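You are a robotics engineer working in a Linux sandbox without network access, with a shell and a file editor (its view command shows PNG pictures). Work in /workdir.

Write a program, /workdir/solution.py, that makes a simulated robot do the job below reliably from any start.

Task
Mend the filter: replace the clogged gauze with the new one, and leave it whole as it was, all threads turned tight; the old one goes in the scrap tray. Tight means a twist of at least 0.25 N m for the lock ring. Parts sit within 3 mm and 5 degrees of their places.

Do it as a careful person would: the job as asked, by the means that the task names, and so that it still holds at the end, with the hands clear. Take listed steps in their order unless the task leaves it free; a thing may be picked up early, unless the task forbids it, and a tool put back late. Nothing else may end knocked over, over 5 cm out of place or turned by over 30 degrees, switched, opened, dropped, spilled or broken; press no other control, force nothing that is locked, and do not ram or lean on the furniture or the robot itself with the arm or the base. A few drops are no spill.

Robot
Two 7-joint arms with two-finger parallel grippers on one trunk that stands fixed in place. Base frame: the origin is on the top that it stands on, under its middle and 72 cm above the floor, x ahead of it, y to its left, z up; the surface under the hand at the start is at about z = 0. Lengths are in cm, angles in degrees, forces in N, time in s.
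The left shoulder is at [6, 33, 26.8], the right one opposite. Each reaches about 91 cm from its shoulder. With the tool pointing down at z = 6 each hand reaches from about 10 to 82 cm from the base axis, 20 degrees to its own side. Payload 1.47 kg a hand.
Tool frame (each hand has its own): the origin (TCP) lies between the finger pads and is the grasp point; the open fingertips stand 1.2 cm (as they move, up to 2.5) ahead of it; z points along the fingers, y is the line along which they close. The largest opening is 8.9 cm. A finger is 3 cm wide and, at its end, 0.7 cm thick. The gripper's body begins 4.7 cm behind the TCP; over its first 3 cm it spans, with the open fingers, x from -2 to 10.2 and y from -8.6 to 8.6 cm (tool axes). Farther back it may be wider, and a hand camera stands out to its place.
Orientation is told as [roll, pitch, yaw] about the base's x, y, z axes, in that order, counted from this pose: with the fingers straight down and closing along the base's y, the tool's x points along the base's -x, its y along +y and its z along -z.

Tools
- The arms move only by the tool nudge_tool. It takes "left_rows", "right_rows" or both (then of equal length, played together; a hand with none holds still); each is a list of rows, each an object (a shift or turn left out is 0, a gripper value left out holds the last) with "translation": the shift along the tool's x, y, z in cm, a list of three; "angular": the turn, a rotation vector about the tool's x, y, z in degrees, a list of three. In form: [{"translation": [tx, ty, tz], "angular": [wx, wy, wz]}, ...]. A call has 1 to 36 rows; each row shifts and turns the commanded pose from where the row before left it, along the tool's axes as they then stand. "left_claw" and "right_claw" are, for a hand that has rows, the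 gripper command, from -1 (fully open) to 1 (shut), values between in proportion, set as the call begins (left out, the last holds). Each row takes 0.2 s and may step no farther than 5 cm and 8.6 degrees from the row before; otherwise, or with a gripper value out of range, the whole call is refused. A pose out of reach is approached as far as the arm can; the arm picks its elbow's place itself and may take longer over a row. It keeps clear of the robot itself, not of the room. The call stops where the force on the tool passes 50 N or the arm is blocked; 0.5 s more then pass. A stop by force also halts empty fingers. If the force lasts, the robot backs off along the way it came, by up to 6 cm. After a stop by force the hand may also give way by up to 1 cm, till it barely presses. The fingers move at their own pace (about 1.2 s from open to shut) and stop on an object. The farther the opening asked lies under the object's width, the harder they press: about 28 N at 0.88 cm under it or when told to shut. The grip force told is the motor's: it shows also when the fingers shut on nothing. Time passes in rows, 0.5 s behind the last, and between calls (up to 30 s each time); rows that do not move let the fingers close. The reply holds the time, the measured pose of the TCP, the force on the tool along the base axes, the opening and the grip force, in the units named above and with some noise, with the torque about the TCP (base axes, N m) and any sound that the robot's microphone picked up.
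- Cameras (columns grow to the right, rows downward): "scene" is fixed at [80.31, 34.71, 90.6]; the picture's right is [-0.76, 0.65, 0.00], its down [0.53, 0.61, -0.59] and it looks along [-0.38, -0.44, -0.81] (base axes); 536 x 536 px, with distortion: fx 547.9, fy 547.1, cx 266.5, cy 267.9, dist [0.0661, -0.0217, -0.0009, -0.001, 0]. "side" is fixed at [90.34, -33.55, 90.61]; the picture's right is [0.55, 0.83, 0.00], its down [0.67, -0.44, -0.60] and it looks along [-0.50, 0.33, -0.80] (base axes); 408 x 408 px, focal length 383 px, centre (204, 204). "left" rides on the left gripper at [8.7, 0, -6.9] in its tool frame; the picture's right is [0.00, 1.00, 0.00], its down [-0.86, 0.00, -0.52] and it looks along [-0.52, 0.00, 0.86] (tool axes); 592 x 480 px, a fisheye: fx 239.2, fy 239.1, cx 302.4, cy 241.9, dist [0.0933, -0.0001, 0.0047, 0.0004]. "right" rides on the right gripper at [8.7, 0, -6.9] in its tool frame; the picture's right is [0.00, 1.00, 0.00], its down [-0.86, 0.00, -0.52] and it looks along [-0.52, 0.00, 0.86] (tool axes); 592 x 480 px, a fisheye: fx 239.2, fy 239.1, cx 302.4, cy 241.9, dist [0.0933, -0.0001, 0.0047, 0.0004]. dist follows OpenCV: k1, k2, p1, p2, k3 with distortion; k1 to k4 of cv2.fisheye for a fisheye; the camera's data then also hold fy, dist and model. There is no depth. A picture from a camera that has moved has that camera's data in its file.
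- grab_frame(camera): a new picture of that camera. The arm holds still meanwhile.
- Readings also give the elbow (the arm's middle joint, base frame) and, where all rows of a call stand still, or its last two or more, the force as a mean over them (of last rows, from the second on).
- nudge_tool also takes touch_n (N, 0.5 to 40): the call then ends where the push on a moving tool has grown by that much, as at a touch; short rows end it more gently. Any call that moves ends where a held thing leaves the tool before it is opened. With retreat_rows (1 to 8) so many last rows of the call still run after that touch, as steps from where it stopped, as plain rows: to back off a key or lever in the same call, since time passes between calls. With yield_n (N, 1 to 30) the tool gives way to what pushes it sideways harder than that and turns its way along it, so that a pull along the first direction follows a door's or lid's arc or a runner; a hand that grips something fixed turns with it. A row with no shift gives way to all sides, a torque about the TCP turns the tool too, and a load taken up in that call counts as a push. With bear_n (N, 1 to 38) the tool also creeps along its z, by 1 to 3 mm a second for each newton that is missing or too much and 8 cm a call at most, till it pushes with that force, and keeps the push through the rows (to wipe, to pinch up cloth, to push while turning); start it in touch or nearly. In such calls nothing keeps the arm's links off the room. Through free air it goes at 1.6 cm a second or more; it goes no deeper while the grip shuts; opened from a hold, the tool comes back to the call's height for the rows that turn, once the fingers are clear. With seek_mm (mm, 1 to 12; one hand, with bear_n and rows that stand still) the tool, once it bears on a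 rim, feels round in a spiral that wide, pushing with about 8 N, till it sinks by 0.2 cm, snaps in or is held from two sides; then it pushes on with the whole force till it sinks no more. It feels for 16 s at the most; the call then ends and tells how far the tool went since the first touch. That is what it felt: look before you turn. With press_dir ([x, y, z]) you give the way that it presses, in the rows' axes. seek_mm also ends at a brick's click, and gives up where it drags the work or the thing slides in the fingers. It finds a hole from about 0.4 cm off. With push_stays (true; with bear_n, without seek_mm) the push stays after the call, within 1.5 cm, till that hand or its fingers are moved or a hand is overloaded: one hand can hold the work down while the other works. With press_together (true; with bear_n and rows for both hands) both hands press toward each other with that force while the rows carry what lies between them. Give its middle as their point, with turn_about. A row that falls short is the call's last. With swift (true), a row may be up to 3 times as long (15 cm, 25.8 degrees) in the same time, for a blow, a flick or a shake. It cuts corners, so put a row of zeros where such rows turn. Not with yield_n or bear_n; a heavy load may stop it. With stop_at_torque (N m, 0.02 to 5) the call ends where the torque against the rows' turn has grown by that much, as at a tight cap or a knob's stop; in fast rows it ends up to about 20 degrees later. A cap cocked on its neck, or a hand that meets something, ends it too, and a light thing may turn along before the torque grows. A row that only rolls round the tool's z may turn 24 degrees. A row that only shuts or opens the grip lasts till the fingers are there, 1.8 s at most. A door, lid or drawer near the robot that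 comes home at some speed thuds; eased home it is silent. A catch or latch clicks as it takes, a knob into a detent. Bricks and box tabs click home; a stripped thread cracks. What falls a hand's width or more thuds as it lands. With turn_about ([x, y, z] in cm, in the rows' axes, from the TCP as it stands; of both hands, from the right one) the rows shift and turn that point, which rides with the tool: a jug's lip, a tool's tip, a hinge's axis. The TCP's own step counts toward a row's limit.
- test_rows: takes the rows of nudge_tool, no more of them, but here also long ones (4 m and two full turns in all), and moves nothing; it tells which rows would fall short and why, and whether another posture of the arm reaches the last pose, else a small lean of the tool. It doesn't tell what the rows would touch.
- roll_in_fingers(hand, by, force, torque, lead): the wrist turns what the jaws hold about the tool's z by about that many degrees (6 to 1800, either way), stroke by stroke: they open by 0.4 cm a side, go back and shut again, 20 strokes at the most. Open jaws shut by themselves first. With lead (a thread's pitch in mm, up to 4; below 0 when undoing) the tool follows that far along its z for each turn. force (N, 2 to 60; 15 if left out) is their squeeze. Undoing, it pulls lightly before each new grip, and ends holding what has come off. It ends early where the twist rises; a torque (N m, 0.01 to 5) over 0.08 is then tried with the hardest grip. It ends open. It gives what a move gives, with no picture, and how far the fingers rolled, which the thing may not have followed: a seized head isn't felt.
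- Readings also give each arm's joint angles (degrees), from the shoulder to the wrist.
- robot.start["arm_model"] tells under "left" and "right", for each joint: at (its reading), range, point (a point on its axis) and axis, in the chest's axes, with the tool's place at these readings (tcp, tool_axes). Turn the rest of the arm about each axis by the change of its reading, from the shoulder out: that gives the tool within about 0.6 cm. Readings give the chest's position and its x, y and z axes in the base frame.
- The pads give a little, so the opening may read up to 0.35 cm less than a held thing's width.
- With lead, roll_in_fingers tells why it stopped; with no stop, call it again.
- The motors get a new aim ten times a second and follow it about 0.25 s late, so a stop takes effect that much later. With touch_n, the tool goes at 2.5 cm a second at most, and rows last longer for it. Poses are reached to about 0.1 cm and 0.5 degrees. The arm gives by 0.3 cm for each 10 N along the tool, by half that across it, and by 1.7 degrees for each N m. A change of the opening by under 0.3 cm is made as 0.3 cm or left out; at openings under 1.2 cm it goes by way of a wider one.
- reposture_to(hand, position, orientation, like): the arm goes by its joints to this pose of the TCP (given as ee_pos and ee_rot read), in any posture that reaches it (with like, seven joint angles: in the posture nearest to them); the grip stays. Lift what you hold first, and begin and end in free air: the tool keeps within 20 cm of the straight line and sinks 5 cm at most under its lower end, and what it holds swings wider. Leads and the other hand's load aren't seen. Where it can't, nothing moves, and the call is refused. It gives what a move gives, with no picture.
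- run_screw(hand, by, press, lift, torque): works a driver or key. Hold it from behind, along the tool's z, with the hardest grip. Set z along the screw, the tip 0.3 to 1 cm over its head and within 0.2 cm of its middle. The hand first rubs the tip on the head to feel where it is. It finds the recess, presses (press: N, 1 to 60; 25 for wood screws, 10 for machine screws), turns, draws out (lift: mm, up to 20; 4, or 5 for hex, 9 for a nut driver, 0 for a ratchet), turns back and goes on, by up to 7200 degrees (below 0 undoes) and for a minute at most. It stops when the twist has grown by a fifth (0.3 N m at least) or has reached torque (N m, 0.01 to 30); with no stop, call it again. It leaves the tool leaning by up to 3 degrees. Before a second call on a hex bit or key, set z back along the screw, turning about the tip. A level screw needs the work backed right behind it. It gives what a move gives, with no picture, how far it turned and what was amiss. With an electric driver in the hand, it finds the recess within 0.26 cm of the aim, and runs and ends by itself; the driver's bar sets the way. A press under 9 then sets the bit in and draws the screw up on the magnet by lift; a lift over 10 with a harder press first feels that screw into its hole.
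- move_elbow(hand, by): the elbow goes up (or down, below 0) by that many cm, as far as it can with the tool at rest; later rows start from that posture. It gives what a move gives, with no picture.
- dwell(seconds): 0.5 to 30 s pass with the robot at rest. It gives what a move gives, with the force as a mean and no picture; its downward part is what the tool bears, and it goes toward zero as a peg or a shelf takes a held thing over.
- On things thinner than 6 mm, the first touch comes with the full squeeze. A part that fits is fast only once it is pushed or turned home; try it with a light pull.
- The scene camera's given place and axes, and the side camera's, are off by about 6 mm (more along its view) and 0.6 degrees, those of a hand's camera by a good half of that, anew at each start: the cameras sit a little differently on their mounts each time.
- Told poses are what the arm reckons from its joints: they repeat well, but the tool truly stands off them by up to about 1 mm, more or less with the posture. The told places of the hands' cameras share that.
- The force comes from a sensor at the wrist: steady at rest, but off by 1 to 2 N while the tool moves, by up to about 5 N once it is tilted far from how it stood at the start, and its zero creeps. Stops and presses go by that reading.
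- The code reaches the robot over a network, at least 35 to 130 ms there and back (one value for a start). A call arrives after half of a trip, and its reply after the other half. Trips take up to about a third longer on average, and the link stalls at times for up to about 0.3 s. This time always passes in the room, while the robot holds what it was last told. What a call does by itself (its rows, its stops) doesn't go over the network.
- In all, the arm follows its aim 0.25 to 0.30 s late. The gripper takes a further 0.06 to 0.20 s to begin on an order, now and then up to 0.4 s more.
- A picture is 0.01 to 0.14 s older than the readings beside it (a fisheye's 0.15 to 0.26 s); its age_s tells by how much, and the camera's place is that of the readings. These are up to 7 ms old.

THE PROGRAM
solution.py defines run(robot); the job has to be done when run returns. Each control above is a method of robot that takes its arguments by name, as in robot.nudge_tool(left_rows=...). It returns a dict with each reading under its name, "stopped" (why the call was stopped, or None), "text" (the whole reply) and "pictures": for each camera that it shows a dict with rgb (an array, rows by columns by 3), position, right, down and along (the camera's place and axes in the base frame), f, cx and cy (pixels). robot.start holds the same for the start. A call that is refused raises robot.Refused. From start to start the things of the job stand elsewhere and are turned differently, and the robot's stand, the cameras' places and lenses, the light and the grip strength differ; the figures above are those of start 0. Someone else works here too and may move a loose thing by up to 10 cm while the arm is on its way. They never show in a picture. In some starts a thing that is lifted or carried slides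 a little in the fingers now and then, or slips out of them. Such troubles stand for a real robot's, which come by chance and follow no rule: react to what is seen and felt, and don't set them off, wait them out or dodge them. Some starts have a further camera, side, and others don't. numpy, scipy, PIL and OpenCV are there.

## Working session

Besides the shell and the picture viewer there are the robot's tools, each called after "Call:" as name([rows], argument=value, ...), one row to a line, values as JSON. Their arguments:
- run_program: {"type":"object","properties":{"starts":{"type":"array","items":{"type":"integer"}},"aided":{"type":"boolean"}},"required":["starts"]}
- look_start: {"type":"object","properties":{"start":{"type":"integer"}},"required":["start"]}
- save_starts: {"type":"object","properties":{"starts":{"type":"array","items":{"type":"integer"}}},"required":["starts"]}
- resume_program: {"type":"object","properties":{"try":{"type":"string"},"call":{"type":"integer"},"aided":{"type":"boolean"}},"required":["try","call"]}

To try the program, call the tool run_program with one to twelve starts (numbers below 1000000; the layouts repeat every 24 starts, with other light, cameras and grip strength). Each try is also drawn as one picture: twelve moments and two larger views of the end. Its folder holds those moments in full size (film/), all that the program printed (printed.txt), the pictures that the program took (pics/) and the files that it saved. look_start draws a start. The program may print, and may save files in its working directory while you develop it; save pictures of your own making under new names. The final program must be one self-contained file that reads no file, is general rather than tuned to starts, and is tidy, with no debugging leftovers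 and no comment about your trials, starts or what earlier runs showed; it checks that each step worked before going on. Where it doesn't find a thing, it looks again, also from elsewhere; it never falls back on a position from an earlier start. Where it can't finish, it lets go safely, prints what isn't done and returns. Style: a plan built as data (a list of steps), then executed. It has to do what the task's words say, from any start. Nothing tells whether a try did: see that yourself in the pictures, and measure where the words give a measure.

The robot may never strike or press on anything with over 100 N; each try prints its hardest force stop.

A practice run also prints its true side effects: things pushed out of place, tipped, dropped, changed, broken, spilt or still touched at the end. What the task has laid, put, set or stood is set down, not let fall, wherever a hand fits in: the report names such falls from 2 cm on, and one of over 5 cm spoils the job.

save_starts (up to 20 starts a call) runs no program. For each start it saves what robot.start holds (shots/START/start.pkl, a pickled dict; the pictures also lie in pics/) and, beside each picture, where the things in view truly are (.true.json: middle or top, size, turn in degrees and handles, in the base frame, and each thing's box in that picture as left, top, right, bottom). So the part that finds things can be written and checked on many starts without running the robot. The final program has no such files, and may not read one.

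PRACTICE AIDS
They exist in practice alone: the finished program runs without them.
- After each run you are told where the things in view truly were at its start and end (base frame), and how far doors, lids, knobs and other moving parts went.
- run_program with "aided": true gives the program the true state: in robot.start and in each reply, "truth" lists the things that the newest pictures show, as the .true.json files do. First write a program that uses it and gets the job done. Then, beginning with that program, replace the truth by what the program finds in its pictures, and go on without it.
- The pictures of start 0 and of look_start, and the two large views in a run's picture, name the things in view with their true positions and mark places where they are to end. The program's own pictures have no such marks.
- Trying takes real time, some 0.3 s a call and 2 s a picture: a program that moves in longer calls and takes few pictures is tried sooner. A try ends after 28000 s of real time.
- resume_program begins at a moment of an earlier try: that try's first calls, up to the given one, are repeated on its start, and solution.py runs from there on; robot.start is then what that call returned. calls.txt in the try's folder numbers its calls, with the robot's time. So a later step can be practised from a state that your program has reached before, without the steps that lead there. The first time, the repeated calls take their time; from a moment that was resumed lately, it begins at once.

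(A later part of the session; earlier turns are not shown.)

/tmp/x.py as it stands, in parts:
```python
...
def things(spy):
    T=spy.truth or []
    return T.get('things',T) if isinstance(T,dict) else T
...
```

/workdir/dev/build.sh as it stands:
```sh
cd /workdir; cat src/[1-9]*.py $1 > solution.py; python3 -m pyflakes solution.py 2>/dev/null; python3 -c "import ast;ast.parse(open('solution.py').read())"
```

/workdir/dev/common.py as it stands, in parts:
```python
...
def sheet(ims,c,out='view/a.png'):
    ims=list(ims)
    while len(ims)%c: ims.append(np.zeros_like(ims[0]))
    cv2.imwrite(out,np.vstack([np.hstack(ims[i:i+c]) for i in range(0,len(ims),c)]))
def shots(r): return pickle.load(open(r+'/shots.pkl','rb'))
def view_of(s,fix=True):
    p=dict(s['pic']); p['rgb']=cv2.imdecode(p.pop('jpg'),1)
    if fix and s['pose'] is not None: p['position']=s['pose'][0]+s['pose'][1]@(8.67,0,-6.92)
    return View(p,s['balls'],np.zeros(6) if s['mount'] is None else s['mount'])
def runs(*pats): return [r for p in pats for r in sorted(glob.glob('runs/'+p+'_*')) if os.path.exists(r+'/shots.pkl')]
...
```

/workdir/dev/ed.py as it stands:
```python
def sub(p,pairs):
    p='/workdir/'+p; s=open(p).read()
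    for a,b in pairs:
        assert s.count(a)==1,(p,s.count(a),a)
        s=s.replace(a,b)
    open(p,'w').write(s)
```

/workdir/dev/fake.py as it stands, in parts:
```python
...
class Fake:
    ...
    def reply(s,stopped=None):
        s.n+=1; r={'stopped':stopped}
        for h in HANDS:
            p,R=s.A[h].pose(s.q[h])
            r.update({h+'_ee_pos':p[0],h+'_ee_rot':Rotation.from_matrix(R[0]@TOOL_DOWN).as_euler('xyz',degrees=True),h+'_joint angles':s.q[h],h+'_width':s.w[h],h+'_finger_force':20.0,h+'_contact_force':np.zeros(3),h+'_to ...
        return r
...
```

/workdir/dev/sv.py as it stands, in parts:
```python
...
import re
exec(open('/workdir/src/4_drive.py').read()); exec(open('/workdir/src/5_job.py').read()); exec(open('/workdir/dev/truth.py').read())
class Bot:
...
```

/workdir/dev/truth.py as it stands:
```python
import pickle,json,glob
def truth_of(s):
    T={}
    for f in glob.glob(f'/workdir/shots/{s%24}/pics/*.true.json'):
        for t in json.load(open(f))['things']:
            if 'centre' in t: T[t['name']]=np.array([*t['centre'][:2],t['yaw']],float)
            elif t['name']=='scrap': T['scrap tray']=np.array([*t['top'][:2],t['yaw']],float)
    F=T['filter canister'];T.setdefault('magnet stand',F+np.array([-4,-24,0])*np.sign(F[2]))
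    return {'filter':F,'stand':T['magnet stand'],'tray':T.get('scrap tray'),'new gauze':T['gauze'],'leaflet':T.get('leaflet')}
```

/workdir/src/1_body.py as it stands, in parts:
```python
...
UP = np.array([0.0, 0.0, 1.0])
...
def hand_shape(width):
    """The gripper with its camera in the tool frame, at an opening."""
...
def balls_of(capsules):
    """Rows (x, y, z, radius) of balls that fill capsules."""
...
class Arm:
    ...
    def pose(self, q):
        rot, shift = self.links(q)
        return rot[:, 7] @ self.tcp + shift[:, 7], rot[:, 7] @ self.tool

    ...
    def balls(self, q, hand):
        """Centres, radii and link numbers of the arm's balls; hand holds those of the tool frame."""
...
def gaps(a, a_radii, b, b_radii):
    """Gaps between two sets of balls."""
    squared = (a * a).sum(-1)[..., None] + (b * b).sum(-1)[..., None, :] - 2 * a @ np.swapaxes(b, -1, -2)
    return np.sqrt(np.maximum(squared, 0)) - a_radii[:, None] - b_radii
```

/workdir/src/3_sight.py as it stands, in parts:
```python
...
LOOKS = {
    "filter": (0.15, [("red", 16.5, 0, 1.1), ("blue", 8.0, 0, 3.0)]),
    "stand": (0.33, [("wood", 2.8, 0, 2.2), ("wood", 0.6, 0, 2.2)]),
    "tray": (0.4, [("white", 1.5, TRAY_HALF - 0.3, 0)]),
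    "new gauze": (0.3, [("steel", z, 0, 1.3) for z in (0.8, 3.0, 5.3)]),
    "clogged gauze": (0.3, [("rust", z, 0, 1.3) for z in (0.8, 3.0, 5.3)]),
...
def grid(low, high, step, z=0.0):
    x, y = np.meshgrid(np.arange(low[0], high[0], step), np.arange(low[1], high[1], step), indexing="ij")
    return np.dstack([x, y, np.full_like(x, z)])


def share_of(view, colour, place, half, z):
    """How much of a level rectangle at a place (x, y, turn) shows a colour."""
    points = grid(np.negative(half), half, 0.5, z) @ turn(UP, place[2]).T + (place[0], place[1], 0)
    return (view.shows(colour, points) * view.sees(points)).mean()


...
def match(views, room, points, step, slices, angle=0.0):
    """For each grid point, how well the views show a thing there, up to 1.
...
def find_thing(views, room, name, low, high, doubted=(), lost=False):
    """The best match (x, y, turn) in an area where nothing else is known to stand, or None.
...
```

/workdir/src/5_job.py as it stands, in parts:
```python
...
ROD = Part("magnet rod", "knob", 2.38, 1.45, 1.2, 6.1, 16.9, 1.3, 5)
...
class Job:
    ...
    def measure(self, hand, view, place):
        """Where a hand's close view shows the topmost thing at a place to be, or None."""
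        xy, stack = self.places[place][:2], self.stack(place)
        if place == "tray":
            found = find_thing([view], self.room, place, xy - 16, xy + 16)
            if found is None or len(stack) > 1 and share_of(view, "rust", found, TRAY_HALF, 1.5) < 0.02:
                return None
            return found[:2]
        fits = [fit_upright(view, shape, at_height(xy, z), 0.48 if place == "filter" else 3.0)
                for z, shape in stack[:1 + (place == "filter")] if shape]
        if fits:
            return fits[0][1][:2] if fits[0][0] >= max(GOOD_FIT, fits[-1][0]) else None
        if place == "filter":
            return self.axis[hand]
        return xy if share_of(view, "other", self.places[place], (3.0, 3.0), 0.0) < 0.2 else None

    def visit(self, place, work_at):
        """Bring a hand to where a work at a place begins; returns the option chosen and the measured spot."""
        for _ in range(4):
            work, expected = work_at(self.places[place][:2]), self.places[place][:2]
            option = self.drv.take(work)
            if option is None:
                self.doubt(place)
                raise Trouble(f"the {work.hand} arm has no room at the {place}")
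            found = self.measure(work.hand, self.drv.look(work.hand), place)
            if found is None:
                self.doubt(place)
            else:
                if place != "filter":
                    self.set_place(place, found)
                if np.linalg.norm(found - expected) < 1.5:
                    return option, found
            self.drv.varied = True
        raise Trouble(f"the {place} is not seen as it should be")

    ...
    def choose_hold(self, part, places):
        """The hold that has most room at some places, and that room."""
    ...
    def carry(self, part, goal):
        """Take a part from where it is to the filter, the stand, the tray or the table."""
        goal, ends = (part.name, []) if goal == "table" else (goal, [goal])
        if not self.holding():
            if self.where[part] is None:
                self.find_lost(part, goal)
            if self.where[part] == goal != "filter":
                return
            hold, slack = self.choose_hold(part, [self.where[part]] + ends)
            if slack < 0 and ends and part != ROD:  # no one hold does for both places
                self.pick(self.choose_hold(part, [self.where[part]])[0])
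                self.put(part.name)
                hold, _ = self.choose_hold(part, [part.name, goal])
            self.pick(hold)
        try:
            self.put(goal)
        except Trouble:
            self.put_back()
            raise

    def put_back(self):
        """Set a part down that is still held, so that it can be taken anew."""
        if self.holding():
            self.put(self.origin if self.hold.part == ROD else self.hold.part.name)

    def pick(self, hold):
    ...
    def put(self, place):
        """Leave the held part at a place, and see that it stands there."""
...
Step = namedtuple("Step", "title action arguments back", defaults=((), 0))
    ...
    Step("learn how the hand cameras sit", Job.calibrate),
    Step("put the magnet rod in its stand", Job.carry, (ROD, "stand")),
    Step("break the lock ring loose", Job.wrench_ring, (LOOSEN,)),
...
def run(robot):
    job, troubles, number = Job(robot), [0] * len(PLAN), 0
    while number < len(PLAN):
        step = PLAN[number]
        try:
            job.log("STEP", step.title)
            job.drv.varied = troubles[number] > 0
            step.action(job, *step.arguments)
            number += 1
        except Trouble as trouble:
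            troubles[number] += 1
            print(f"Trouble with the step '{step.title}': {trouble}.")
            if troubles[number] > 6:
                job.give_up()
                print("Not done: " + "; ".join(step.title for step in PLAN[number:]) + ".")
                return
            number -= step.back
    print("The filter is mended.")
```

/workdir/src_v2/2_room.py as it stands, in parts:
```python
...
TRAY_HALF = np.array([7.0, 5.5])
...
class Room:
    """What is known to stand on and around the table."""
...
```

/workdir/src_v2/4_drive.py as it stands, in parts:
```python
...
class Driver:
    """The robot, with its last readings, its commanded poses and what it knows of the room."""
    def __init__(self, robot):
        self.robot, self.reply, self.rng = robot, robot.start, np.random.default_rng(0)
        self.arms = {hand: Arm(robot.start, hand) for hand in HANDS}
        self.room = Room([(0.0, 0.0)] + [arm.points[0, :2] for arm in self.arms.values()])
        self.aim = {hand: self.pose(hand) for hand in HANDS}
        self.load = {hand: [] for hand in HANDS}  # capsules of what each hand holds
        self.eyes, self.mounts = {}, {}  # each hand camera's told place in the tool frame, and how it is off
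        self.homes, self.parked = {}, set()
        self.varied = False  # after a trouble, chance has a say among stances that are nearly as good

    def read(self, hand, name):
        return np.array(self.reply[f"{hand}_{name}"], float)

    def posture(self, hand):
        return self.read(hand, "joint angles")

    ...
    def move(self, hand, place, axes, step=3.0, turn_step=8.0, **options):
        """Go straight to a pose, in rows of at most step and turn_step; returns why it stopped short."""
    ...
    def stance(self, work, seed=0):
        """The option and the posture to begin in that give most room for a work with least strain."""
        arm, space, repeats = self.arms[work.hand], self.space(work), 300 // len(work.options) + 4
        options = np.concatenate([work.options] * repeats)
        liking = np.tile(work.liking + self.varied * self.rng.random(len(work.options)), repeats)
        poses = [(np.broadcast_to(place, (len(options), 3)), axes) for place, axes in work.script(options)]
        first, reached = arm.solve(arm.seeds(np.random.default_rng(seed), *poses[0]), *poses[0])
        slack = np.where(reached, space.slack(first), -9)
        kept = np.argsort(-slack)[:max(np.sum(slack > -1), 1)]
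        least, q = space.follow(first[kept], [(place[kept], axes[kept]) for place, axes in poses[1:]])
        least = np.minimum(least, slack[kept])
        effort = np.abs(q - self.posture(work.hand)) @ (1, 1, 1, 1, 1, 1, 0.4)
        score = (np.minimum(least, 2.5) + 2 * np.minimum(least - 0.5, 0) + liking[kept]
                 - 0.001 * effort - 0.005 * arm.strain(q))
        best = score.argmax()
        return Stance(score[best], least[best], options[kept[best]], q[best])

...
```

```bash
cd /workdir && sed -n '108,118p' runs/051_start89/calls.txt | cut -c1-260; cat dev/x0.py | head -40; grep -h -A14 "measure stand stand" runs/034_start41/log.txt | head -20 | cut -c1-150; ls runs | grep -E "start65"
```

```text
108 180.9 s nudge_tool
109 181.9 s dwell
110 186.2 s nudge_tool
111 191.8 s nudge_tool
112 198.9 s nudge_tool
113 201.2 s reposture_to
114 203.7 s reposture_to
115 204.8 s dwell
116 204.9 s grab_frame
117 206.3 s nudge_tool
118 208.2 s nudge_tool

np.set_printoptions(precision=2, suppress=True, linewidth=220)
def things(r):
    T=r.get('truth') or []
    return T.get('things',T) if isinstance(T,dict) else T
def true(robot,cam,name):
    for t in things(robot.grab_frame(camera=cam)):
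        if t['name']==name: return t
def tz(d,h,xy):
    lever,force=(d.pose(h)[0][:2]-xy)/100,d.read(h,'contact_force')
    return d.read(h,'torque')[2]+lever[0]*force[1]-lever[1]*force[0]
def az(d,h):
    a=d.pose(h)[1]; return np.degrees(np.arctan2(-a[0,1],a[1,1]))
#87 t142 measure stand stand expected [13.5 39. ] 3.0 true [13. 39.  3.  0.] error [0.12 0.02] found [13.12 39.02] score 0.45
#93 t152 put magnet rod [0. 0.] short 1.62
#101 t168 put magnet rod [0.13 0.  ] short 1.98
#107 t182 put magnet rod [0.07 0.11] short 1.54
#113 t195 put magnet rod [-0.06  0.11] short 1.63
#121 t211 put magnet rod [-0.13  0.  ] short 1.8
#133 t230 put magnet rod [-0.07 -0.11] short 1.88
#139 t244 put magnet rod [ 0.07 -0.11] short 1.61
#151 t263 put magnet rod [0.26 0.  ] short 1.33
#157 t275 put magnet rod [0.21 0.15] short -0.38
   took left option 45.0 slack 0.9 [  54.  -72.  -86.  131.  -30.  116. -124.] strain 212
#163 t281 measure stand knob expected [13.12 39.02] 6.6 true [13.3 39.1  6.6  0. ] error [0.08 0.06] found [13.38 39.16] score 0.35
#163 t281 STEP break the lock ring loose
   took left option -15.0 slack 3.5 [ 117.  -51.  -65.  146.   -7.   90. -118.] strain 119
#168 t288 measure filter canister expected [ 9.17 15.  ] 15.2 true [ 9.  15.  15.2  0. ] error [0.13 0.06] found [ 9.13 15.06] score 0.42
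```

```bash
cd /workdir && cat > /tmp/x1.py <<'EOF'
def run(robot):
    d=Driver(robot); h='left'
    p,R=d.pose(h); print(p,d.posture(h),d.read(h,'contact_force'))
    for k in range(1,12):
        s=d.move(h,p-0.45*k*UP,R,step=0.15,touch_n=2)
        print(k,s,d.pose(h)[0]-p,d.posture(h),d.read(h,'contact_force'),d.read(h,'torque'),d.read(h,'width'),[l for l in d.reply['text'].split('\n') if l and not l.startswith(('t:','left_','right_','chest'))])
        if s: break
    for c in ('left','scene'): print(c,[(t['name'],t['centre'],t['tilt']) for t in things(robot.grab_frame(camera=c)) if 'magnet' in t['name']])
EOF
cat dev/x0.py /tmp/x1.py > /tmp/x.py; sh dev/build.sh /tmp/x.py
```

```text
(no output)
```

Call:
resume_program(try="051_start89", call=109, aided=true)

```text
start 89: the program ran to its end; ended at 197 s after 13 calls; force stops 0; side effects: sf magnet is still touched; picture: runs/052_start89/film.png
truly, at the start (base frame, cm): gauze middle [4.2, 49.7, 2.9], turned 86.0 degrees; filter canister middle [9.0, 15.0, 11.3], turned -90.0 degrees; magnet rod middle [9.0, 15.0, 13.9], turned -90.0 degrees; lock ring middle [9.0, 15.0, 7.3], turned -90.0 degrees; scrap top [2.7, -16.7, 0.4], turned -125.0 degrees; leaflet middle [38.3, -2.2, 13.3], turned -107.0 degrees; magnet stand middle [13.0, 39.0, 1.5], turned -90.0 degrees
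truly, at the end (base frame, cm): gauze middle [4.2, 49.7, 2.9], turned 86.0 degrees; filter canister middle [9.0, 15.0, 11.3], turned -90.0 degrees; magnet rod middle [13.0, 39.0, 5.4], turned -45.0 degrees; lock ring middle [9.0, 15.0, 7.3], turned -90.0 degrees; scrap top [2.7, -16.7, 0.4], turned -125.0 degrees; magnet stand middle [13.0, 39.0, 1.5], turned -90.0 degrees
[13.98 39.97 11.26] [  39.6  -73.4  -87.6  150.6  -35.   109.7 -123.2] [ 0.2  0.1 -0.7]
1 None [ 0.01 -0.01 -0.49] [  39.8  -73.4  -88.6  150.6  -35.9  109.2 -123.4] [ 0.4  0.1 -0.6] [-0.1   0.05 -0.12] 2.39 ["left joints allow a turn about the tool's z of: [30.0, -30.0]"]
2 None [ 0.   -0.01 -0.94] [  40.   -73.4  -89.5  150.8  -36.7  108.7 -123.6] [ 0.1  0.1 -0.9] [-0.13  0.06 -0.1 ] 2.39 ["left joints allow a turn about the tool's z of: [30.0, -30.0]"]
3 None [-0.02 -0.02 -1.4 ] [  40.2  -73.4  -90.4  150.8  -37.5  108.3 -123.7] [ 0.2  0.2 -0.7] [-0.11  0.04 -0.1 ] 2.39 ["left joints allow a turn about the tool's z of: [30.0, -30.0]"]
4 None [-0.02 -0.02 -1.61] [  40.3  -73.5  -90.8  150.9  -37.9  108.1 -123.8] [ 0.3  0.  -0.9] [-0.12  0.08 -0.12] 2.39 ["left joints allow a turn about the tool's z of: [0.0, -30.0]"]
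5 None [-0.02 -0.02 -1.61] [  40.3  -73.5  -90.8  150.9  -37.9  108.1 -123.8] [ 0.2 -0.2 -0.8] [-0.09  0.06 -0.14] 2.39 ["left joints allow a turn about the tool's z of: [0.0, -30.0]"]
6 None [-0.02 -0.02 -1.61] [  40.3  -73.5  -90.8  150.9  -37.9  108.1 -123.8] [ 0.3 -0.2 -0.8] [-0.09  0.06 -0.14] 2.39 ["left joints allow a turn about the tool's z of: [0.0, -30.0]"]
7 None [-0.02 -0.02 -1.61] [  40.3  -73.5  -90.8  150.9  -37.9  108.1 -123.8] [ 0.2  0.  -0.8] [-0.11  0.05 -0.12] 2.39 ["left joints allow a turn about the tool's z of: [0.0, -30.0]"]
8 None [-0.02 -0.02 -1.61] [  40.3  -73.5  -90.8  150.9  -37.9  108.1 -123.8] [ 0.3 -0.3 -0.9] [-0.09  0.08 -0.15] 2.39 ["left joints allow a turn about the tool's z of: [0.0, -30.0]"]
9 None [-0.02 -0.02 -1.61] [  40.3  -73.5  -90.8  150.9  -37.9  108.1 -123.8] [ 0.2 -0.1 -0.6] [-0.09  0.04 -0.13] 2.39 ["left joints allow a turn about the tool's z of: [0.0, -30.0]"]
10 None [-0.02 -0.02 -1.61] [  40.3  -73.5  -90.8  150.9  -37.9  108.1 -123.8] [ 0.4 -0.2 -1. ] [-0.1   0.09 -0.16] 2.39 ["left joints allow a turn about the tool's z of: [0.0, -30.0]"]
11 None [-0.02 -0.02 -1.61] [  40.3  -73.5  -90.8  150.9  -37.9  108.1 -123.8] [ 0.6 -0.1 -0.9] [-0.1   0.09 -0.16] 2.39 ["left joints allow a turn about the tool's z of: [0.0, -30.0]"]
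left [('magnet rod', [13.0, 39.0, 5.4], 1), ('magnet stand', [13.0, 39.0, 1.5], 0)]
scene [('magnet rod', [13.0, 39.0, 5.4], 1), ('magnet stand', [13.0, 39.0, 1.5], 0)]
```

```bash
cd /workdir && cat > /tmp/v.py <<'EOF'
import sys; sys.argv=['x']
exec(open('/workdir/dev/fake.py').read().split("if __name__")[0])
F=Fake(17); A=F.A['left']; q=np.array([[40.3,-73.5,-90.8,150.9,-37.9,108.1,-123.8]])
H=balls_of(hand_shape(2.4)); c,r,l=A.balls(q,H); c=c[0]; G=gaps(c,r,c,r)
for a in range(0,4):
    for b in range(a+2,8):
        g=G[np.ix_(l==a,l==b)]; i,j=np.unravel_index(g.argmin(),g.shape)
        if g.min()<5: print(a,b,round(g.min(),2),c[l==a][i],r[l==a][i],H[j] if b==7 else c[l==b][j])
print(A.low,A.high)
EOF
python3 /tmp/v.py; export OMP_NUM_THREADS=1; (python3 dev/fake.py 0 1 2 4 5 6 7 8 9 10 11 > /tmp/a.txt & python3 dev/fake.py 12 13 14 16 18 19 20 21 22 23 > /tmp/b.txt; wait); cat /tmp/a.txt /tmp/b.txt | grep -v mended
```

```text
0 7 3.37 [ 6.  33.   7.8] 4.8 [0.8 1.6 1.6 0.8]
1 7 4.03 [ 6.5 33.6 22.3] 5.2 [ 8.6  0.  -7.7  2. ]
[-175. -116. -175.   -3. -175.  -95. -175.] [175. 118. 175. 181. 175. 178. 175.]
0 | | | r4.2 r2.6* | r3.3 | r4.4 | r4.5 r2.6 | r4.6 r3.2 | r4.9 r7.3 | r2.1 r3.1 | r3.2 r4.6 | r2.6 r4.4 | r4.4 | r2.8 | r2.6* r4.1 | swings 40 17s
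1 | | | r2.5 r4.8 | r2.0* | l2.7 | l3.0 l3.0 | l2.5 l5.1 | L20 r4.2 r2.4* | L45 l1.0* l3.7 | l2.8 l2.5 | l3.0 l2.5 | l2.7 | l2.3 | l2.5* l3.1 | swings 71 22s
2 | | | r7.1 r3.0 | r4.3 | r5.5 | r5.3 r2.6 | r7.6 r3.7 | r6.0 r8.2 | r3.7 r6.0 | r3.7 r5.7 | r2.6 r3.7 | r5.5 | r2.8 | r3.6 r7.1 | swings 41 17s
4 | | | r2.6 r4.5 | r5.8 | r2.2 | r2.1 r2.8 | r2.4 r2.8 | l1.2* l2.6* | r6.1 r2.6 | r3.3 r2.9 | r3.5 r2.1 | r2.2 | r6.5 | r4.5 r2.6 | swings 65 18s
5 | | | r2.5 r3.4 | r1.9* | l2.7 | l3.0 l2.5 | l2.5 l3.7 | L20 r4.2 r1.9 | r0.1 r0.9* | l3.7 l2.5 | l3.9 l2.5 | l2.7 | l3.6* | l2.5* l3.1 | swings 71 23s
6 | | | r3.2 r2.7* | r5.1 | r3.4 | r3.5 r2.5 | r3.6 r3.2 | r3.9 r5.0 | L20 r0.8 r4.2 | r2.9 r3.7 | r3.3 r3.4 | r3.4 | r2.8 | r2.5* r3.1 | swings 40 20s
7 | | | l5.2 l4.2 | l3.7 | l2.6 | l3.7 l3.7 | l4.0 l2.9 | L20 l4.5 l1.2 | l0.8 l3.1 | l2.9 l4.0 | l5.4 l3.7 | l2.6 | l2.5 | l2.9 l5.2 | swings 44 18s
8 | | | r2.5 r4.8 | r1.5* | l2.7 | l3.0 l2.7 | l2.5 l2.9 | L20 r4.2 r3.0 | L20 r1.3* r4.2 | l2.9 l2.5 | l2.7 l2.5 | l2.7 | l1.2* | l2.5* l3.1 | swings 84 23s
9 | | | r2.8 r2.5*** | r4.3 | r4.4 | r4.4 r2.9 | r4.6 r3.4 | r4.8 r5.7 | r2.5 r4.8 | r3.4 r4.6 | r2.9 r4.4 | r4.4 | r2.8 | r2.5*** r4.1 | swings 43 17s
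10 | | | r5.9 r2.6 | r5.0 | r5.1 | r5.3 r5.7 | r5.7 r2.5** | r6.9 r5.9 | r2.2 r6.9 | l2.6 l7.3 | r6.1 r6.2 | r5.1 | r2.8 | r2.6 r6.1 | swings 46 17s
11 | | | l7.1 l3.4 | l3.2 | l4.6 | l6.6 l3.7 | l6.8 l2.9 | l6.8 l7.5 | r2.5 r6.7 | r3.1 r6.6 | r2.5 r5.3 | r4.2 | r3.9 | l4.7 l7.1 | swings 41 17s
12 | | | r2.6 r1.7 | r6.0 | r1.1 | r2.5 r3.1 | r2.5 r2.8 | L20 l2.5 l2.4 | r3.1 r2.7 | r2.8 r2.5 | r3.1 r2.5 | r1.1 | r4.6 | r1.7 r2.6 | swings 56 18s
13 | | | r2.6 r1.7 | r5.5 | r1.1 | r2.5 r4.9 | r2.5 r2.8 | L20 l2.4 l3.2 | r2.5 r2.7 | r2.8 r2.5 | r5.1 r2.5 | r1.1 | r4.6 | r1.7 r2.6 | swings 55 16s
14 | | | l2.4 l2.5 | l2.7 | r2.5 | r3.3 r2.6* | r2.7 r3.3 | L20 l2.9 l2.3 | L20 r2.0 r3.4 | r3.3 r3.7 | r2.6* r3.3 | r2.5 | r2.7 | l2.3 l2.4 | swings 71 20s
16 | | | r3.1 r2.5* | r3.2 | r3.4 | r3.5 r4.4 | r3.7 r3.4 | r3.9 r5.7 | r5.7 r3.9 | r3.4 r3.6 | r4.4 r3.5 | r3.4 | r2.8 | r2.5* r3.1 | swings 44 16s
18 | | | l7.1 l3.1 | l3.0 | l4.6 | l6.6 l4.6 | l6.8 l5.0 | l6.8 l5.9 | l2.3 l7.2 | l4.6 l7.1 | l3.9 l7.1 | l4.6 | l2.5 | l4.0 l7.1 | swings 35 17s
19 | | | r2.5 r4.8 | r1.5* | l2.7 | l3.0 l3.4 | l2.5 l5.1 | L20 r4.2 r2.2* | L-25 r0.7 r3.2 | l5.1 l2.5 | l5.3 l2.5 | l2.7 | l1.2* | l2.5* l3.1 | swings 82 24s
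20 | | | l4.5 l4.7 | l2.8 | r3.3 | r4.1 r2.4 | r5.2 r3.3 | L20 l3.7 l2.4 | l2.5 l2.3 | l3.3 l3.2 | l2.9 l2.5 | r3.3 | r3.0 | l4.0 l4.5 | swings 69 16s
21 | | | r4.8 r1.4 | l2.6 | r1.6** | r2.6 r2.8 | r2.6 r2.5 | L20 l3.4 l2.4 | l2.0 l1.3* | r2.5 r3.4 | r2.8 r2.6 | r1.6** | l2.8 | r1.4 r4.8 | swings 124 38s
22 | | | r2.6 r1.7 | r6.0 | r1.2 | r2.5 r2.6 | r2.5 r2.8 | L20 l2.4 l2.4* | r4.2 r2.7 | r2.8 r2.5 | r2.6 r2.5 | r1.2 | r4.6 | r1.7 r2.6 | swings 57 20s
23 | | | r2.6 r1.7 | r6.0 | r1.1 | r2.5 r1.9 | r2.5 r2.9 | L20 l2.4 l2.8 | r6.9 r2.7 | r2.9 r2.5 | r1.9 r2.5 | r1.1 | r4.6 | r1.7 r2.6 | swings 61 18s
```

```bash
cd /workdir && cat > /tmp/v.py <<'EOF'
exec(open('dev/common.py').read())
ims=[]
for r in runs('051','050','042'):
    out=[]
    for s in shots(r):
        if s['kind']=='measure' and s['place']=='tray':
            v=view_of(s); room=Room([(0,0),(6,33),(6,-33)]); room.table=np.array([[-30,-80],[70,80.]]); xy=s['xy']
            pts=grid(xy-6,xy+6,1.0); sc=max(match([v],room,pts,1.0,LOOKS['tray'][1],a).max() for a in range(0,180,10))
            f=find_thing([v],room,'tray',xy-16,xy+16)
            out.append('%s %.2f %s'%('G' if s['shape'] else '-',sc,'none' if f is None else '%.3f'%share_of(v,'rust',f,TRAY_HALF,1.5)))
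            if r.endswith('86') and len(ims)<3: ims.append(cv2.resize(v.rgb.astype(np.uint8)[...,::-1],None,fx=.7,fy=.7))
    print(r[5:],' | '.join(out))
sheet(ims,3)
EOF
python3 /tmp/v.py
```

```text
051_start75 - 0.16 0.000 | G 0.33 0.085
051_start76 - 0.22 0.000 | G 0.27 0.077
051_start79 - 0.23 0.000 | G 0.29 0.049
051_start83 - 0.22 0.000 | G 0.29 0.085
051_start84 - 0.21 0.000 | G 0.22 0.043
051_start86 - 0.16 0.000 | G 0.28 0.016 | G 0.26 0.013 | G 0.29 0.016 | G 0.26 0.017 | G 0.27 0.020 | G 0.26 0.012 | G 0.29 0.022
051_start89 
051_start92 - 0.17 0.000 | G 0.25 0.057
051_start93 - 0.17 0.000 | G 0.30 0.060
051_start94 - 0.24 0.000 | G 0.27 0.056
051_start97 - 0.20 0.000 | G 0.23 0.051
050_start11 
050_start2 G 0.21 0.000 | G 0.19 0.000 | - 0.25 0.000 | G 0.29 0.084
050_start7 G 0.15 0.000 | - 0.19 0.000 | G 0.28 0.032
042_start56 - 0.17 0.000 | G 0.22 0.058
042_start58 - 0.22 0.000 | G 0.42 0.061
042_start59 - 0.24 0.000 | G 0.27 0.078
042_start61 - 0.28 0.000 | - 0.25 0.000 | G 0.38 0.019
042_start64 
042_start66 - 0.24 0.000 | G 0.25 0.086
042_start67 - 0.23 0.000 | G 0.21 0.044
042_start68 - 0.20 0.000 | G 0.28 0.063
042_start70 - 0.15 0.000 | G 0.21 0.058
042_start71 - 0.19 0.000 | G 0.26 0.053
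042_start73 - 0.24 0.000 | G 0.29 0.056
```

View /workdir/view/a.png

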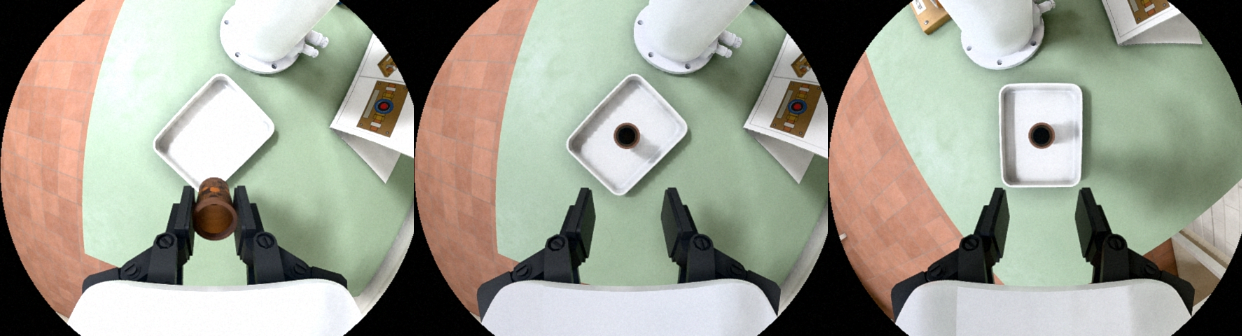

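```bash
cd /workdir && cat > /tmp/e.py <<'EOF'
exec(open('dev/ed.py').read())
sub('src/5_job.py',[
('TRAY_HALF, 1.5) < 0.02:','TRAY_HALF, 1.5) < 0.004:'),
('''            if slack < 0 and ends and part != ROD:  # no one''','''            if slack < 0 and ends:  # no one'''),
('''            self.put(self.origin if self.hold.part == ROD else self.hold.part.name)
''','''            self.put(self.hold.part.name)
'''),
('''    def put_back(self):''','''    def stow_rod(self):
        """Put the rod in its stand or, where that is hard to reach, on the table."""
        cramped = self.drv.troubles > 1 or self.choose_hold(ROD, ["filter", "stand"])[1] < 1.2
        self.carry(ROD, "table" if cramped else "stand")

    def put_back(self):'''),
('''    Step("put the magnet rod in its stand", Job.carry, (ROD, "stand")),''','''    Step("draw the magnet rod and stow it", Job.stow_rod),'''),
('''            self.drv.varied = True
''','''            self.drv.troubles += 1
'''),
('''            job.drv.varied = troubles[number] > 0
''','''            job.drv.troubles = troubles[number]
'''),
])
sub('src/4_drive.py',[
('''        self.varied = False  # after a trouble, chance has a say among stances that are nearly as good''',
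 '''        self.troubles = 0  # with this step; after one, chance has a say among stances that are nearly as good'''),
('''self.varied * self.rng''','''(self.troubles > 0) * self.rng'''),
])
EOF
python3 /tmp/e.py; grep -n "varied" src/*.py dev/aid.py dev/fake.py; python3 dev/fake.py 17 21; sh dev/build.sh dev/aid.py
```

```text
The filter is mended.
17 | | | r4.1 r4.9 | r2.3 | r2.7 | r3.1 r3.1 | r3.1 r2.7 | l1.4* l3.2 | L20 l2.0 l4.2 | r2.7 r3.1 | r3.1 r3.1 | r2.7 | r3.4* | r4.9 r4.1 | swings 72 24s
The filter is mended.
21 | | | r4.8 r1.4 | l2.6 | r1.6** | r2.6 r2.8 | r2.6 r2.5 | L20 l3.4 l2.4 | l2.0 l1.3* | r2.5 r3.4 | r2.8 r2.6 | r1.6** | l2.8 | r1.4 r4.8 | swings 120 32s
```

Call:
run_program(starts=[113,111,101,91,96,98,102,104,105,106,109,114], aided=true)

```text
start 113: the program ran to its end; ended at 1099 s after 654 calls; force stops 0; side effects: none; picture: runs/053_start113/film.png
truly, at the start (base frame, cm): gauze middle [4.2, 49.7, 2.9], turned 86.0 degrees; filter canister middle [9.0, 15.0, 11.3], turned -90.0 degrees; magnet rod middle [9.0, 15.0, 13.9], turned -90.0 degrees; lock ring middle [9.0, 15.0, 7.3], turned -90.0 degrees; scrap top [2.7, -16.7, 0.4], turned -125.0 degrees; leaflet middle [38.3, -2.2, 13.3], turned -107.0 degrees; magnet stand middle [13.0, 39.0, 1.5], turned -90.0 degrees
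truly, at the end (base frame, cm): gauze middle [9.1, 15.0, 9.9], turned -34.0 degrees; flow baffle middle [9.1, 15.0, 13.0], turned 165.0 degrees; filter canister middle [9.0, 15.0, 11.3], turned -93.0 degrees; magnet rod middle [9.1, 15.1, 13.9], turned -90.0 degrees; lock ring middle [9.0, 15.0, 7.3], turned 78.0 degrees; clogged gauze middle [2.9, -17.0, 3.3], turned -25.0 degrees; scrap top [2.7, -16.7, 0.4], turned -125.0 degrees
Trouble with the step 'fit the flow baffle': the flow baffle is not in the fingers.
Trouble with the step 'fit the flow baffle': the spot for the flow baffle is not as it was thought to be.
The filter is mended.
calls 654 t 1099 cpu 52

start 111: the program ran to its end; ended at 960 s after 599 calls; force stops 0; side effects: none; picture: runs/053_start111/film.png
truly, at the start (base frame, cm): gauze middle [6.2, 5.7, 2.9], turned 1.0 degrees; filter canister middle [9.0, -15.0, 11.3], turned -90.0 degrees; magnet rod middle [9.0, -15.0, 13.9], turned -90.0 degrees; lock ring middle [9.0, -15.0, 7.3], turned -90.0 degrees; scrap top [2.2, -51.1, 0.4], turned -114.0 degrees; leaflet middle [31.8, -48.2, 13.3], turned -84.0 degrees; magnet stand middle [13.0, 9.0, 1.5], turned -90.0 degrees
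truly, at the end (base frame, cm): gauze middle [8.9, -15.0, 9.9], turned -31.0 degrees; filter canister middle [9.0, -15.0, 11.3], turned -91.0 degrees; magnet rod middle [9.0, -15.0, 13.9], turned -44.0 degrees; lock ring middle [9.0, -15.0, 7.3], turned 72.0 degrees; clogged gauze middle [2.0, -51.1, 3.3], turned 96.0 degrees; scrap top [2.2, -51.1, 0.4], turned -114.0 degrees; scrap tray middle [2.2, -51.1, 1.3], turned -114.0 degrees; leaflet middle [31.8, -48.2, 13.3], turned -84.0 degrees
The filter is mended.
calls 599 t 960 cpu 40

start 101: the program ran to its end; ended at 987 s after 603 calls; force stops 0; side effects: none; picture: runs/053_start101/film.png
truly, at the start (base frame, cm): gauze middle [16.5, -10.2, 2.9], turned 75.0 degrees; filter canister middle [9.0, -15.0, 11.3], turned -90.0 degrees; magnet rod middle [9.0, -15.0, 13.9], turned -90.0 degrees; lock ring middle [9.0, -15.0, 7.3], turned -90.0 degrees; scrap top [5.8, -49.8, 0.4], turned -96.0 degrees; leaflet middle [35.6, -26.4, 13.3], turned -101.0 degrees
truly, at the end (base frame, cm): gauze middle [9.0, -14.9, 9.9], turned -60.0 degrees; filter canister middle [8.9, -15.0, 11.3], turned -90.0 degrees; magnet rod middle [9.0, -15.0, 13.9], turned -104.0 degrees; lock ring middle [9.0, -15.0, 7.3], turned 96.0 degrees; clogged gauze middle [6.0, -49.0, 3.3], turned 120.0 degrees; scrap top [5.8, -49.8, 0.4], turned -96.0 degrees; scrap tray middle [5.8, -49.8, 1.3], turned -96.0 degrees
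The filter is mended.
calls 603 t 987 cpu 41

start 91: the program ran to its end; ended at 440 s after 250 calls; force stops 0; side effects: none; picture: runs/053_start91/film.png
truly, at the start (base frame, cm): gauze middle [1.7, 8.6, 2.9], turned 93.0 degrees; filter canister middle [9.0, -15.0, 11.3], turned -90.0 degrees; magnet rod middle [9.0, -15.0, 13.9], turned -90.0 degrees; lock ring middle [9.0, -15.0, 7.3], turned -90.0 degrees; scrap top [4.6, -48.8, 0.4], turned -118.0 degrees; leaflet middle [31.9, -32.4, 13.3], turned -77.0 degrees
truly, at the end (base frame, cm): gauze middle [1.7, 8.6, 2.9], turned 93.0 degrees; filter canister middle [9.0, -15.0, 11.3], turned -90.0 degrees; magnet rod middle [13.6, 2.4, 1.0], turned -61.0 degrees; lock ring middle [9.0, -15.0, 7.3], turned -90.0 degrees; scrap top [4.6, -48.8, 0.4], turned -118.0 degrees
Trouble with the step 'draw the magnet rod and stow it': the part has slipped from the right hand.
Trouble with the step 'draw the magnet rod and stow it': no arm has room at the fallen magnet rod.
Trouble with the step 'draw the magnet rod and stow it': no arm has room at the fallen magnet rod.
Trouble with the step 'draw the magnet rod and stow it': no arm has room at the fallen magnet rod.
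Trouble with the step 'draw the magnet rod and stow it': no arm has room at the fallen magnet rod.
Trouble with the step 'draw the magnet rod and stow it': no arm has room at the fallen magnet rod.
Trouble with the step 'draw the magnet rod and stow it': no arm has room at the fallen magnet rod.
Not done: draw the magnet rod and stow it; break the lock ring loose; run the lock ring off; set the canister and ring aside; set the flow baffle aside; put the clogged gauze in the scrap tray; fit the new gauze; fit the flow baffle; fit the canister and ring; run the lock ring on; tighten the lock ring; fit the magnet rod; take the hands away.
calls 250 t 440 cpu 96

start 96: the program ran to its end; ended at 866 s after 508 calls; force stops 0; side effects: none; picture: runs/053_start96/film.png
truly, at the start (base frame, cm): gauze middle [50.5, -20.4, 2.9], turned -143.0 degrees; filter canister middle [41.0, -15.0, 11.3], turned 90.0 degrees; magnet rod middle [41.0, -15.0, 13.9], turned 90.0 degrees; lock ring middle [41.0, -15.0, 7.3], turned 90.0 degrees; scrap top [45.6, 16.0, 0.4], turned 111.0 degrees; leaflet middle [20.0, 4.4, 13.3], turned 100.0 degrees; magnet stand middle [37.0, -39.0, 1.5], turned 90.0 degrees; scrap tray middle [45.6, 16.0, 1.3], turned 111.0 degrees
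truly, at the end (base frame, cm): gauze middle [40.9, -15.0, 9.9], turned -91.0 degrees; filter canister middle [41.0, -15.0, 11.3], turned 30.0 degrees; magnet rod middle [41.0, -14.9, 13.9], turned -61.0 degrees; lock ring middle [41.0, -15.0, 7.3], turned 45.0 degrees; clogged gauze middle [45.9, 16.1, 3.3], turned 108.0 degrees; scrap top [45.6, 16.0, 0.4], turned 111.0 degrees
The filter is mended.
calls 508 t 866 cpu 30

start 98: the program ran to its end; ended at 800 s after 476 calls; force stops 0; side effects: none; picture: runs/053_start98/film.png
truly, at the start (base frame, cm): gauze middle [39.7, -47.0, 2.9], turned -76.0 degrees; filter canister middle [41.0, -15.0, 11.3], turned 90.0 degrees; magnet rod middle [41.0, -15.0, 13.9], turned 90.0 degrees; lock ring middle [41.0, -15.0, 7.3], turned 90.0 degrees; scrap top [42.7, 12.5, 0.4], turned 117.0 degrees; leaflet middle [20.9, 0.8, 13.3], turned 95.0 degrees; scrap tray middle [42.7, 12.5, 1.3], turned 117.0 degrees; magnet stand middle [37.0, -39.0, 1.5], turned 90.0 degrees
truly, at the end (base frame, cm): gauze middle [41.0, -15.1, 9.9], turned 28.0 degrees; filter canister middle [41.0, -15.0, 11.3], turned -11.0 degrees; magnet rod middle [41.1, -15.0, 13.9], turned -61.0 degrees; lock ring middle [41.0, -15.0, 7.3], turned 14.0 degrees; clogged gauze middle [42.9, 12.1, 3.3], turned 90.0 degrees; scrap top [42.7, 12.5, 0.4], turned 117.0 degrees
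The filter is mended.
calls 476 t 800 cpu 32

start 102: the program ran to its end; ended at 808 s after 476 calls; force stops 0; side effects: none; picture: runs/053_start102/film.png
truly, at the start (base frame, cm): gauze middle [33.1, -25.9, 2.9], turned -55.0 degrees; filter canister middle [41.0, -15.0, 11.3], turned 90.0 degrees; magnet rod middle [41.0, -15.0, 13.9], turned 90.0 degrees; lock ring middle [41.0, -15.0, 7.3], turned 90.0 degrees; scrap top [38.6, 12.6, 0.4], turned 112.0 degrees; scrap tray middle [38.6, 12.6, 1.3], turned 112.0 degrees; leaflet middle [18.6, 4.2, 13.3], turned 92.0 degrees; magnet stand middle [37.0, -39.0, 1.5], turned 90.0 degrees
truly, at the end (base frame, cm): gauze middle [41.1, -15.0, 9.9], turned -55.0 degrees; flow baffle middle [41.1, -15.1, 13.0], turned 13.0 degrees; filter canister middle [41.1, -15.0, 11.3], turned -66.0 degrees; magnet rod middle [41.1, -15.1, 13.9], turned -63.0 degrees; lock ring middle [41.0, -15.0, 7.3], turned -42.0 degrees; clogged gauze middle [39.0, 13.0, 3.3], turned 109.0 degrees; scrap top [38.6, 12.6, 0.4], turned 112.0 degrees
The filter is mended.
calls 476 t 808 cpu 30

start 104: the program ran to its end; ended at 1107 s after 662 calls; force stops 0; side effects: none; picture: runs/053_start104/film.png
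truly, at the start (base frame, cm): gauze middle [9.0, 19.6, 2.9], turned -135.0 degrees; filter canister middle [9.0, -15.0, 11.3], turned -90.0 degrees; magnet rod middle [9.0, -15.0, 13.9], turned -90.0 degrees; lock ring middle [9.0, -15.0, 7.3], turned -90.0 degrees; scrap top [5.8, -52.8, 0.4], turned -73.0 degrees; leaflet middle [32.6, -29.2, 13.3], turned -82.0 degrees
truly, at the end (base frame, cm): gauze middle [8.9, -15.0, 9.9], turned 135.0 degrees; filter canister middle [9.0, -15.1, 11.3], turned -99.0 degrees; magnet rod middle [9.0, -15.1, 13.9], turned -58.0 degrees; lock ring middle [9.0, -15.0, 7.3], turned 97.0 degrees; clogged gauze middle [5.9, -53.1, 3.3], turned 99.0 degrees; scrap top [5.8, -52.8, 0.4], turned -73.0 degrees; scrap tray middle [5.8, -52.8, 1.3], turned -73.0 degrees
SLID inhand flow baffle lean 0.0 off [-0.1  -0.01 -0.05] tilt 3 width 3.17 force 16.4 call 275
SLID inhand flow baffle lean 0.0 off [-0.04 -0.03  0.02] tilt 3 width 3.17 force 16.8 call 281
Trouble with the step 'tighten the lock ring': the fingers meet something at the lock ring.
The filter is mended.
calls 662 t 1107 cpu 40

start 105: the program ran to its end; ended at 846 s after 516 calls; force stops 0; side effects: none; picture: runs/053_start105/film.png
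truly, at the start (base frame, cm): gauze middle [42.5, -46.1, 2.9], turned 109.0 degrees; filter canister middle [41.0, -15.0, 11.3], turned 90.0 degrees; magnet rod middle [41.0, -15.0, 13.9], turned 90.0 degrees; lock ring middle [41.0, -15.0, 7.3], turned 90.0 degrees; scrap top [45.8, 9.1, 0.4], turned 100.0 degrees; magnet stand middle [37.0, -39.0, 1.5], turned 90.0 degrees; leaflet middle [20.1, -1.5, 13.3], turned 85.0 degrees; scrap tray middle [45.8, 9.1, 1.3], turned 100.0 degrees
truly, at the end (base frame, cm): gauze middle [41.1, -15.0, 9.9], turned -138.0 degrees; filter canister middle [41.0, -15.0, 11.3], turned -126.0 degrees; magnet rod middle [41.0, -14.9, 13.9], turned -180.0 degrees; lock ring middle [41.0, -15.0, 7.3], turned -123.0 degrees; clogged gauze middle [45.0, 9.0, 3.3], turned 94.0 degrees; scrap top [45.8, 9.1, 0.4], turned 100.0 degrees
The filter is mended.
calls 516 t 846 cpu 31

start 106: the program ran to its end; ended at 867 s after 496 calls; force stops 0; side effects: none; picture: runs/053_start106/film.png
truly, at the start (base frame, cm): gauze middle [39.0, -29.1, 2.9], turned 138.0 degrees; filter canister middle [41.0, -15.0, 11.3], turned 90.0 degrees; magnet rod middle [41.0, -15.0, 13.9], turned 90.0 degrees; lock ring middle [41.0, -15.0, 7.3], turned 90.0 degrees; scrap top [43.2, 11.5, 0.4], turned 62.0 degrees; leaflet middle [23.0, 7.6, 13.3], turned 90.0 degrees; scrap tray middle [43.2, 11.5, 1.3], turned 62.0 degrees; magnet stand middle [37.0, -39.0, 1.5], turned 90.0 degrees
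truly, at the end (base frame, cm): gauze middle [41.1, -15.0, 9.9], turned 108.0 degrees; flow baffle middle [41.1, -15.0, 13.0], turned 120.0 degrees; filter canister middle [41.1, -15.0, 11.3], turned 21.0 degrees; magnet rod middle [41.1, -15.1, 13.9], turned 175.0 degrees; lock ring middle [41.0, -15.0, 7.3], turned 29.0 degrees; clogged gauze middle [43.1, 10.9, 3.3], turned 99.0 degrees; scrap top [43.2, 11.5, 0.4], turned 62.0 degrees
The filter is mended.
calls 496 t 867 cpu 30

start 109: the program ran to its end; ended at 1003 s after 593 calls; force stops 0; side effects: none; picture: runs/053_start109/film.png
truly, at the start (base frame, cm): gauze middle [14.5, 4.4, 2.9], turned 113.0 degrees; filter canister middle [16.0, 20.0, 11.3], turned 90.0 degrees; magnet rod middle [16.0, 20.0, 13.9], turned 90.0 degrees; lock ring middle [16.0, 20.0, 7.3], turned 90.0 degrees; scrap top [12.4, 51.6, 0.4], turned 92.0 degrees; magnet stand middle [12.0, -4.0, 1.5], turned 90.0 degrees; scrap tray middle [12.4, 51.6, 1.3], turned 92.0 degrees
truly, at the end (base frame, cm): gauze middle [16.0, 20.0, 9.9], turned -93.0 degrees; flow baffle middle [16.0, 20.1, 13.0], turned -105.0 degrees; filter canister middle [15.9, 20.0, 11.3], turned 15.0 degrees; magnet rod middle [16.0, 20.1, 13.9], turned 97.0 degrees; lock ring middle [16.0, 20.0, 7.3], turned 69.0 degrees; clogged gauze middle [12.0, 51.9, 3.3], turned -130.0 degrees; scrap top [12.4, 51.6, 0.4], turned 92.0 degrees; scrap tray middle [12.4, 51.6, 1.3], turned 92.0 degrees
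The filter is mended.
calls 593 t 1003 cpu 32

start 114: the program ran to its end; ended at 851 s after 504 calls; force stops 0; side effects: none; picture: runs/053_start114/film.png
truly, at the start (base frame, cm): gauze middle [34.2, -22.5, 2.9], turned -5.0 degrees; filter canister middle [41.0, -5.0, 11.3], turned 90.0 degrees; magnet rod middle [41.0, -5.0, 13.9], turned 90.0 degrees; lock ring middle [41.0, -5.0, 7.3], turned 90.0 degrees; scrap top [50.3, 32.0, 0.4], turned 85.0 degrees; leaflet middle [23.0, 23.9, 13.3], turned 88.0 degrees; magnet stand middle [37.0, -29.0, 1.5], turned 90.0 degrees
truly, at the end (base frame, cm): gauze middle [41.0, -5.0, 9.9], turned -71.0 degrees; filter canister middle [41.0, -5.0, 11.3], turned 146.0 degrees; magnet rod middle [40.9, -5.1, 13.9], turned 165.0 degrees; lock ring middle [41.0, -5.0, 7.3], turned 143.0 degrees; clogged gauze middle [50.0, 31.9, 3.3], turned 179.0 degrees; scrap top [50.3, 32.0, 0.4], turned 85.0 degrees
The filter is mended.
calls 504 t 850 cpu 31
```

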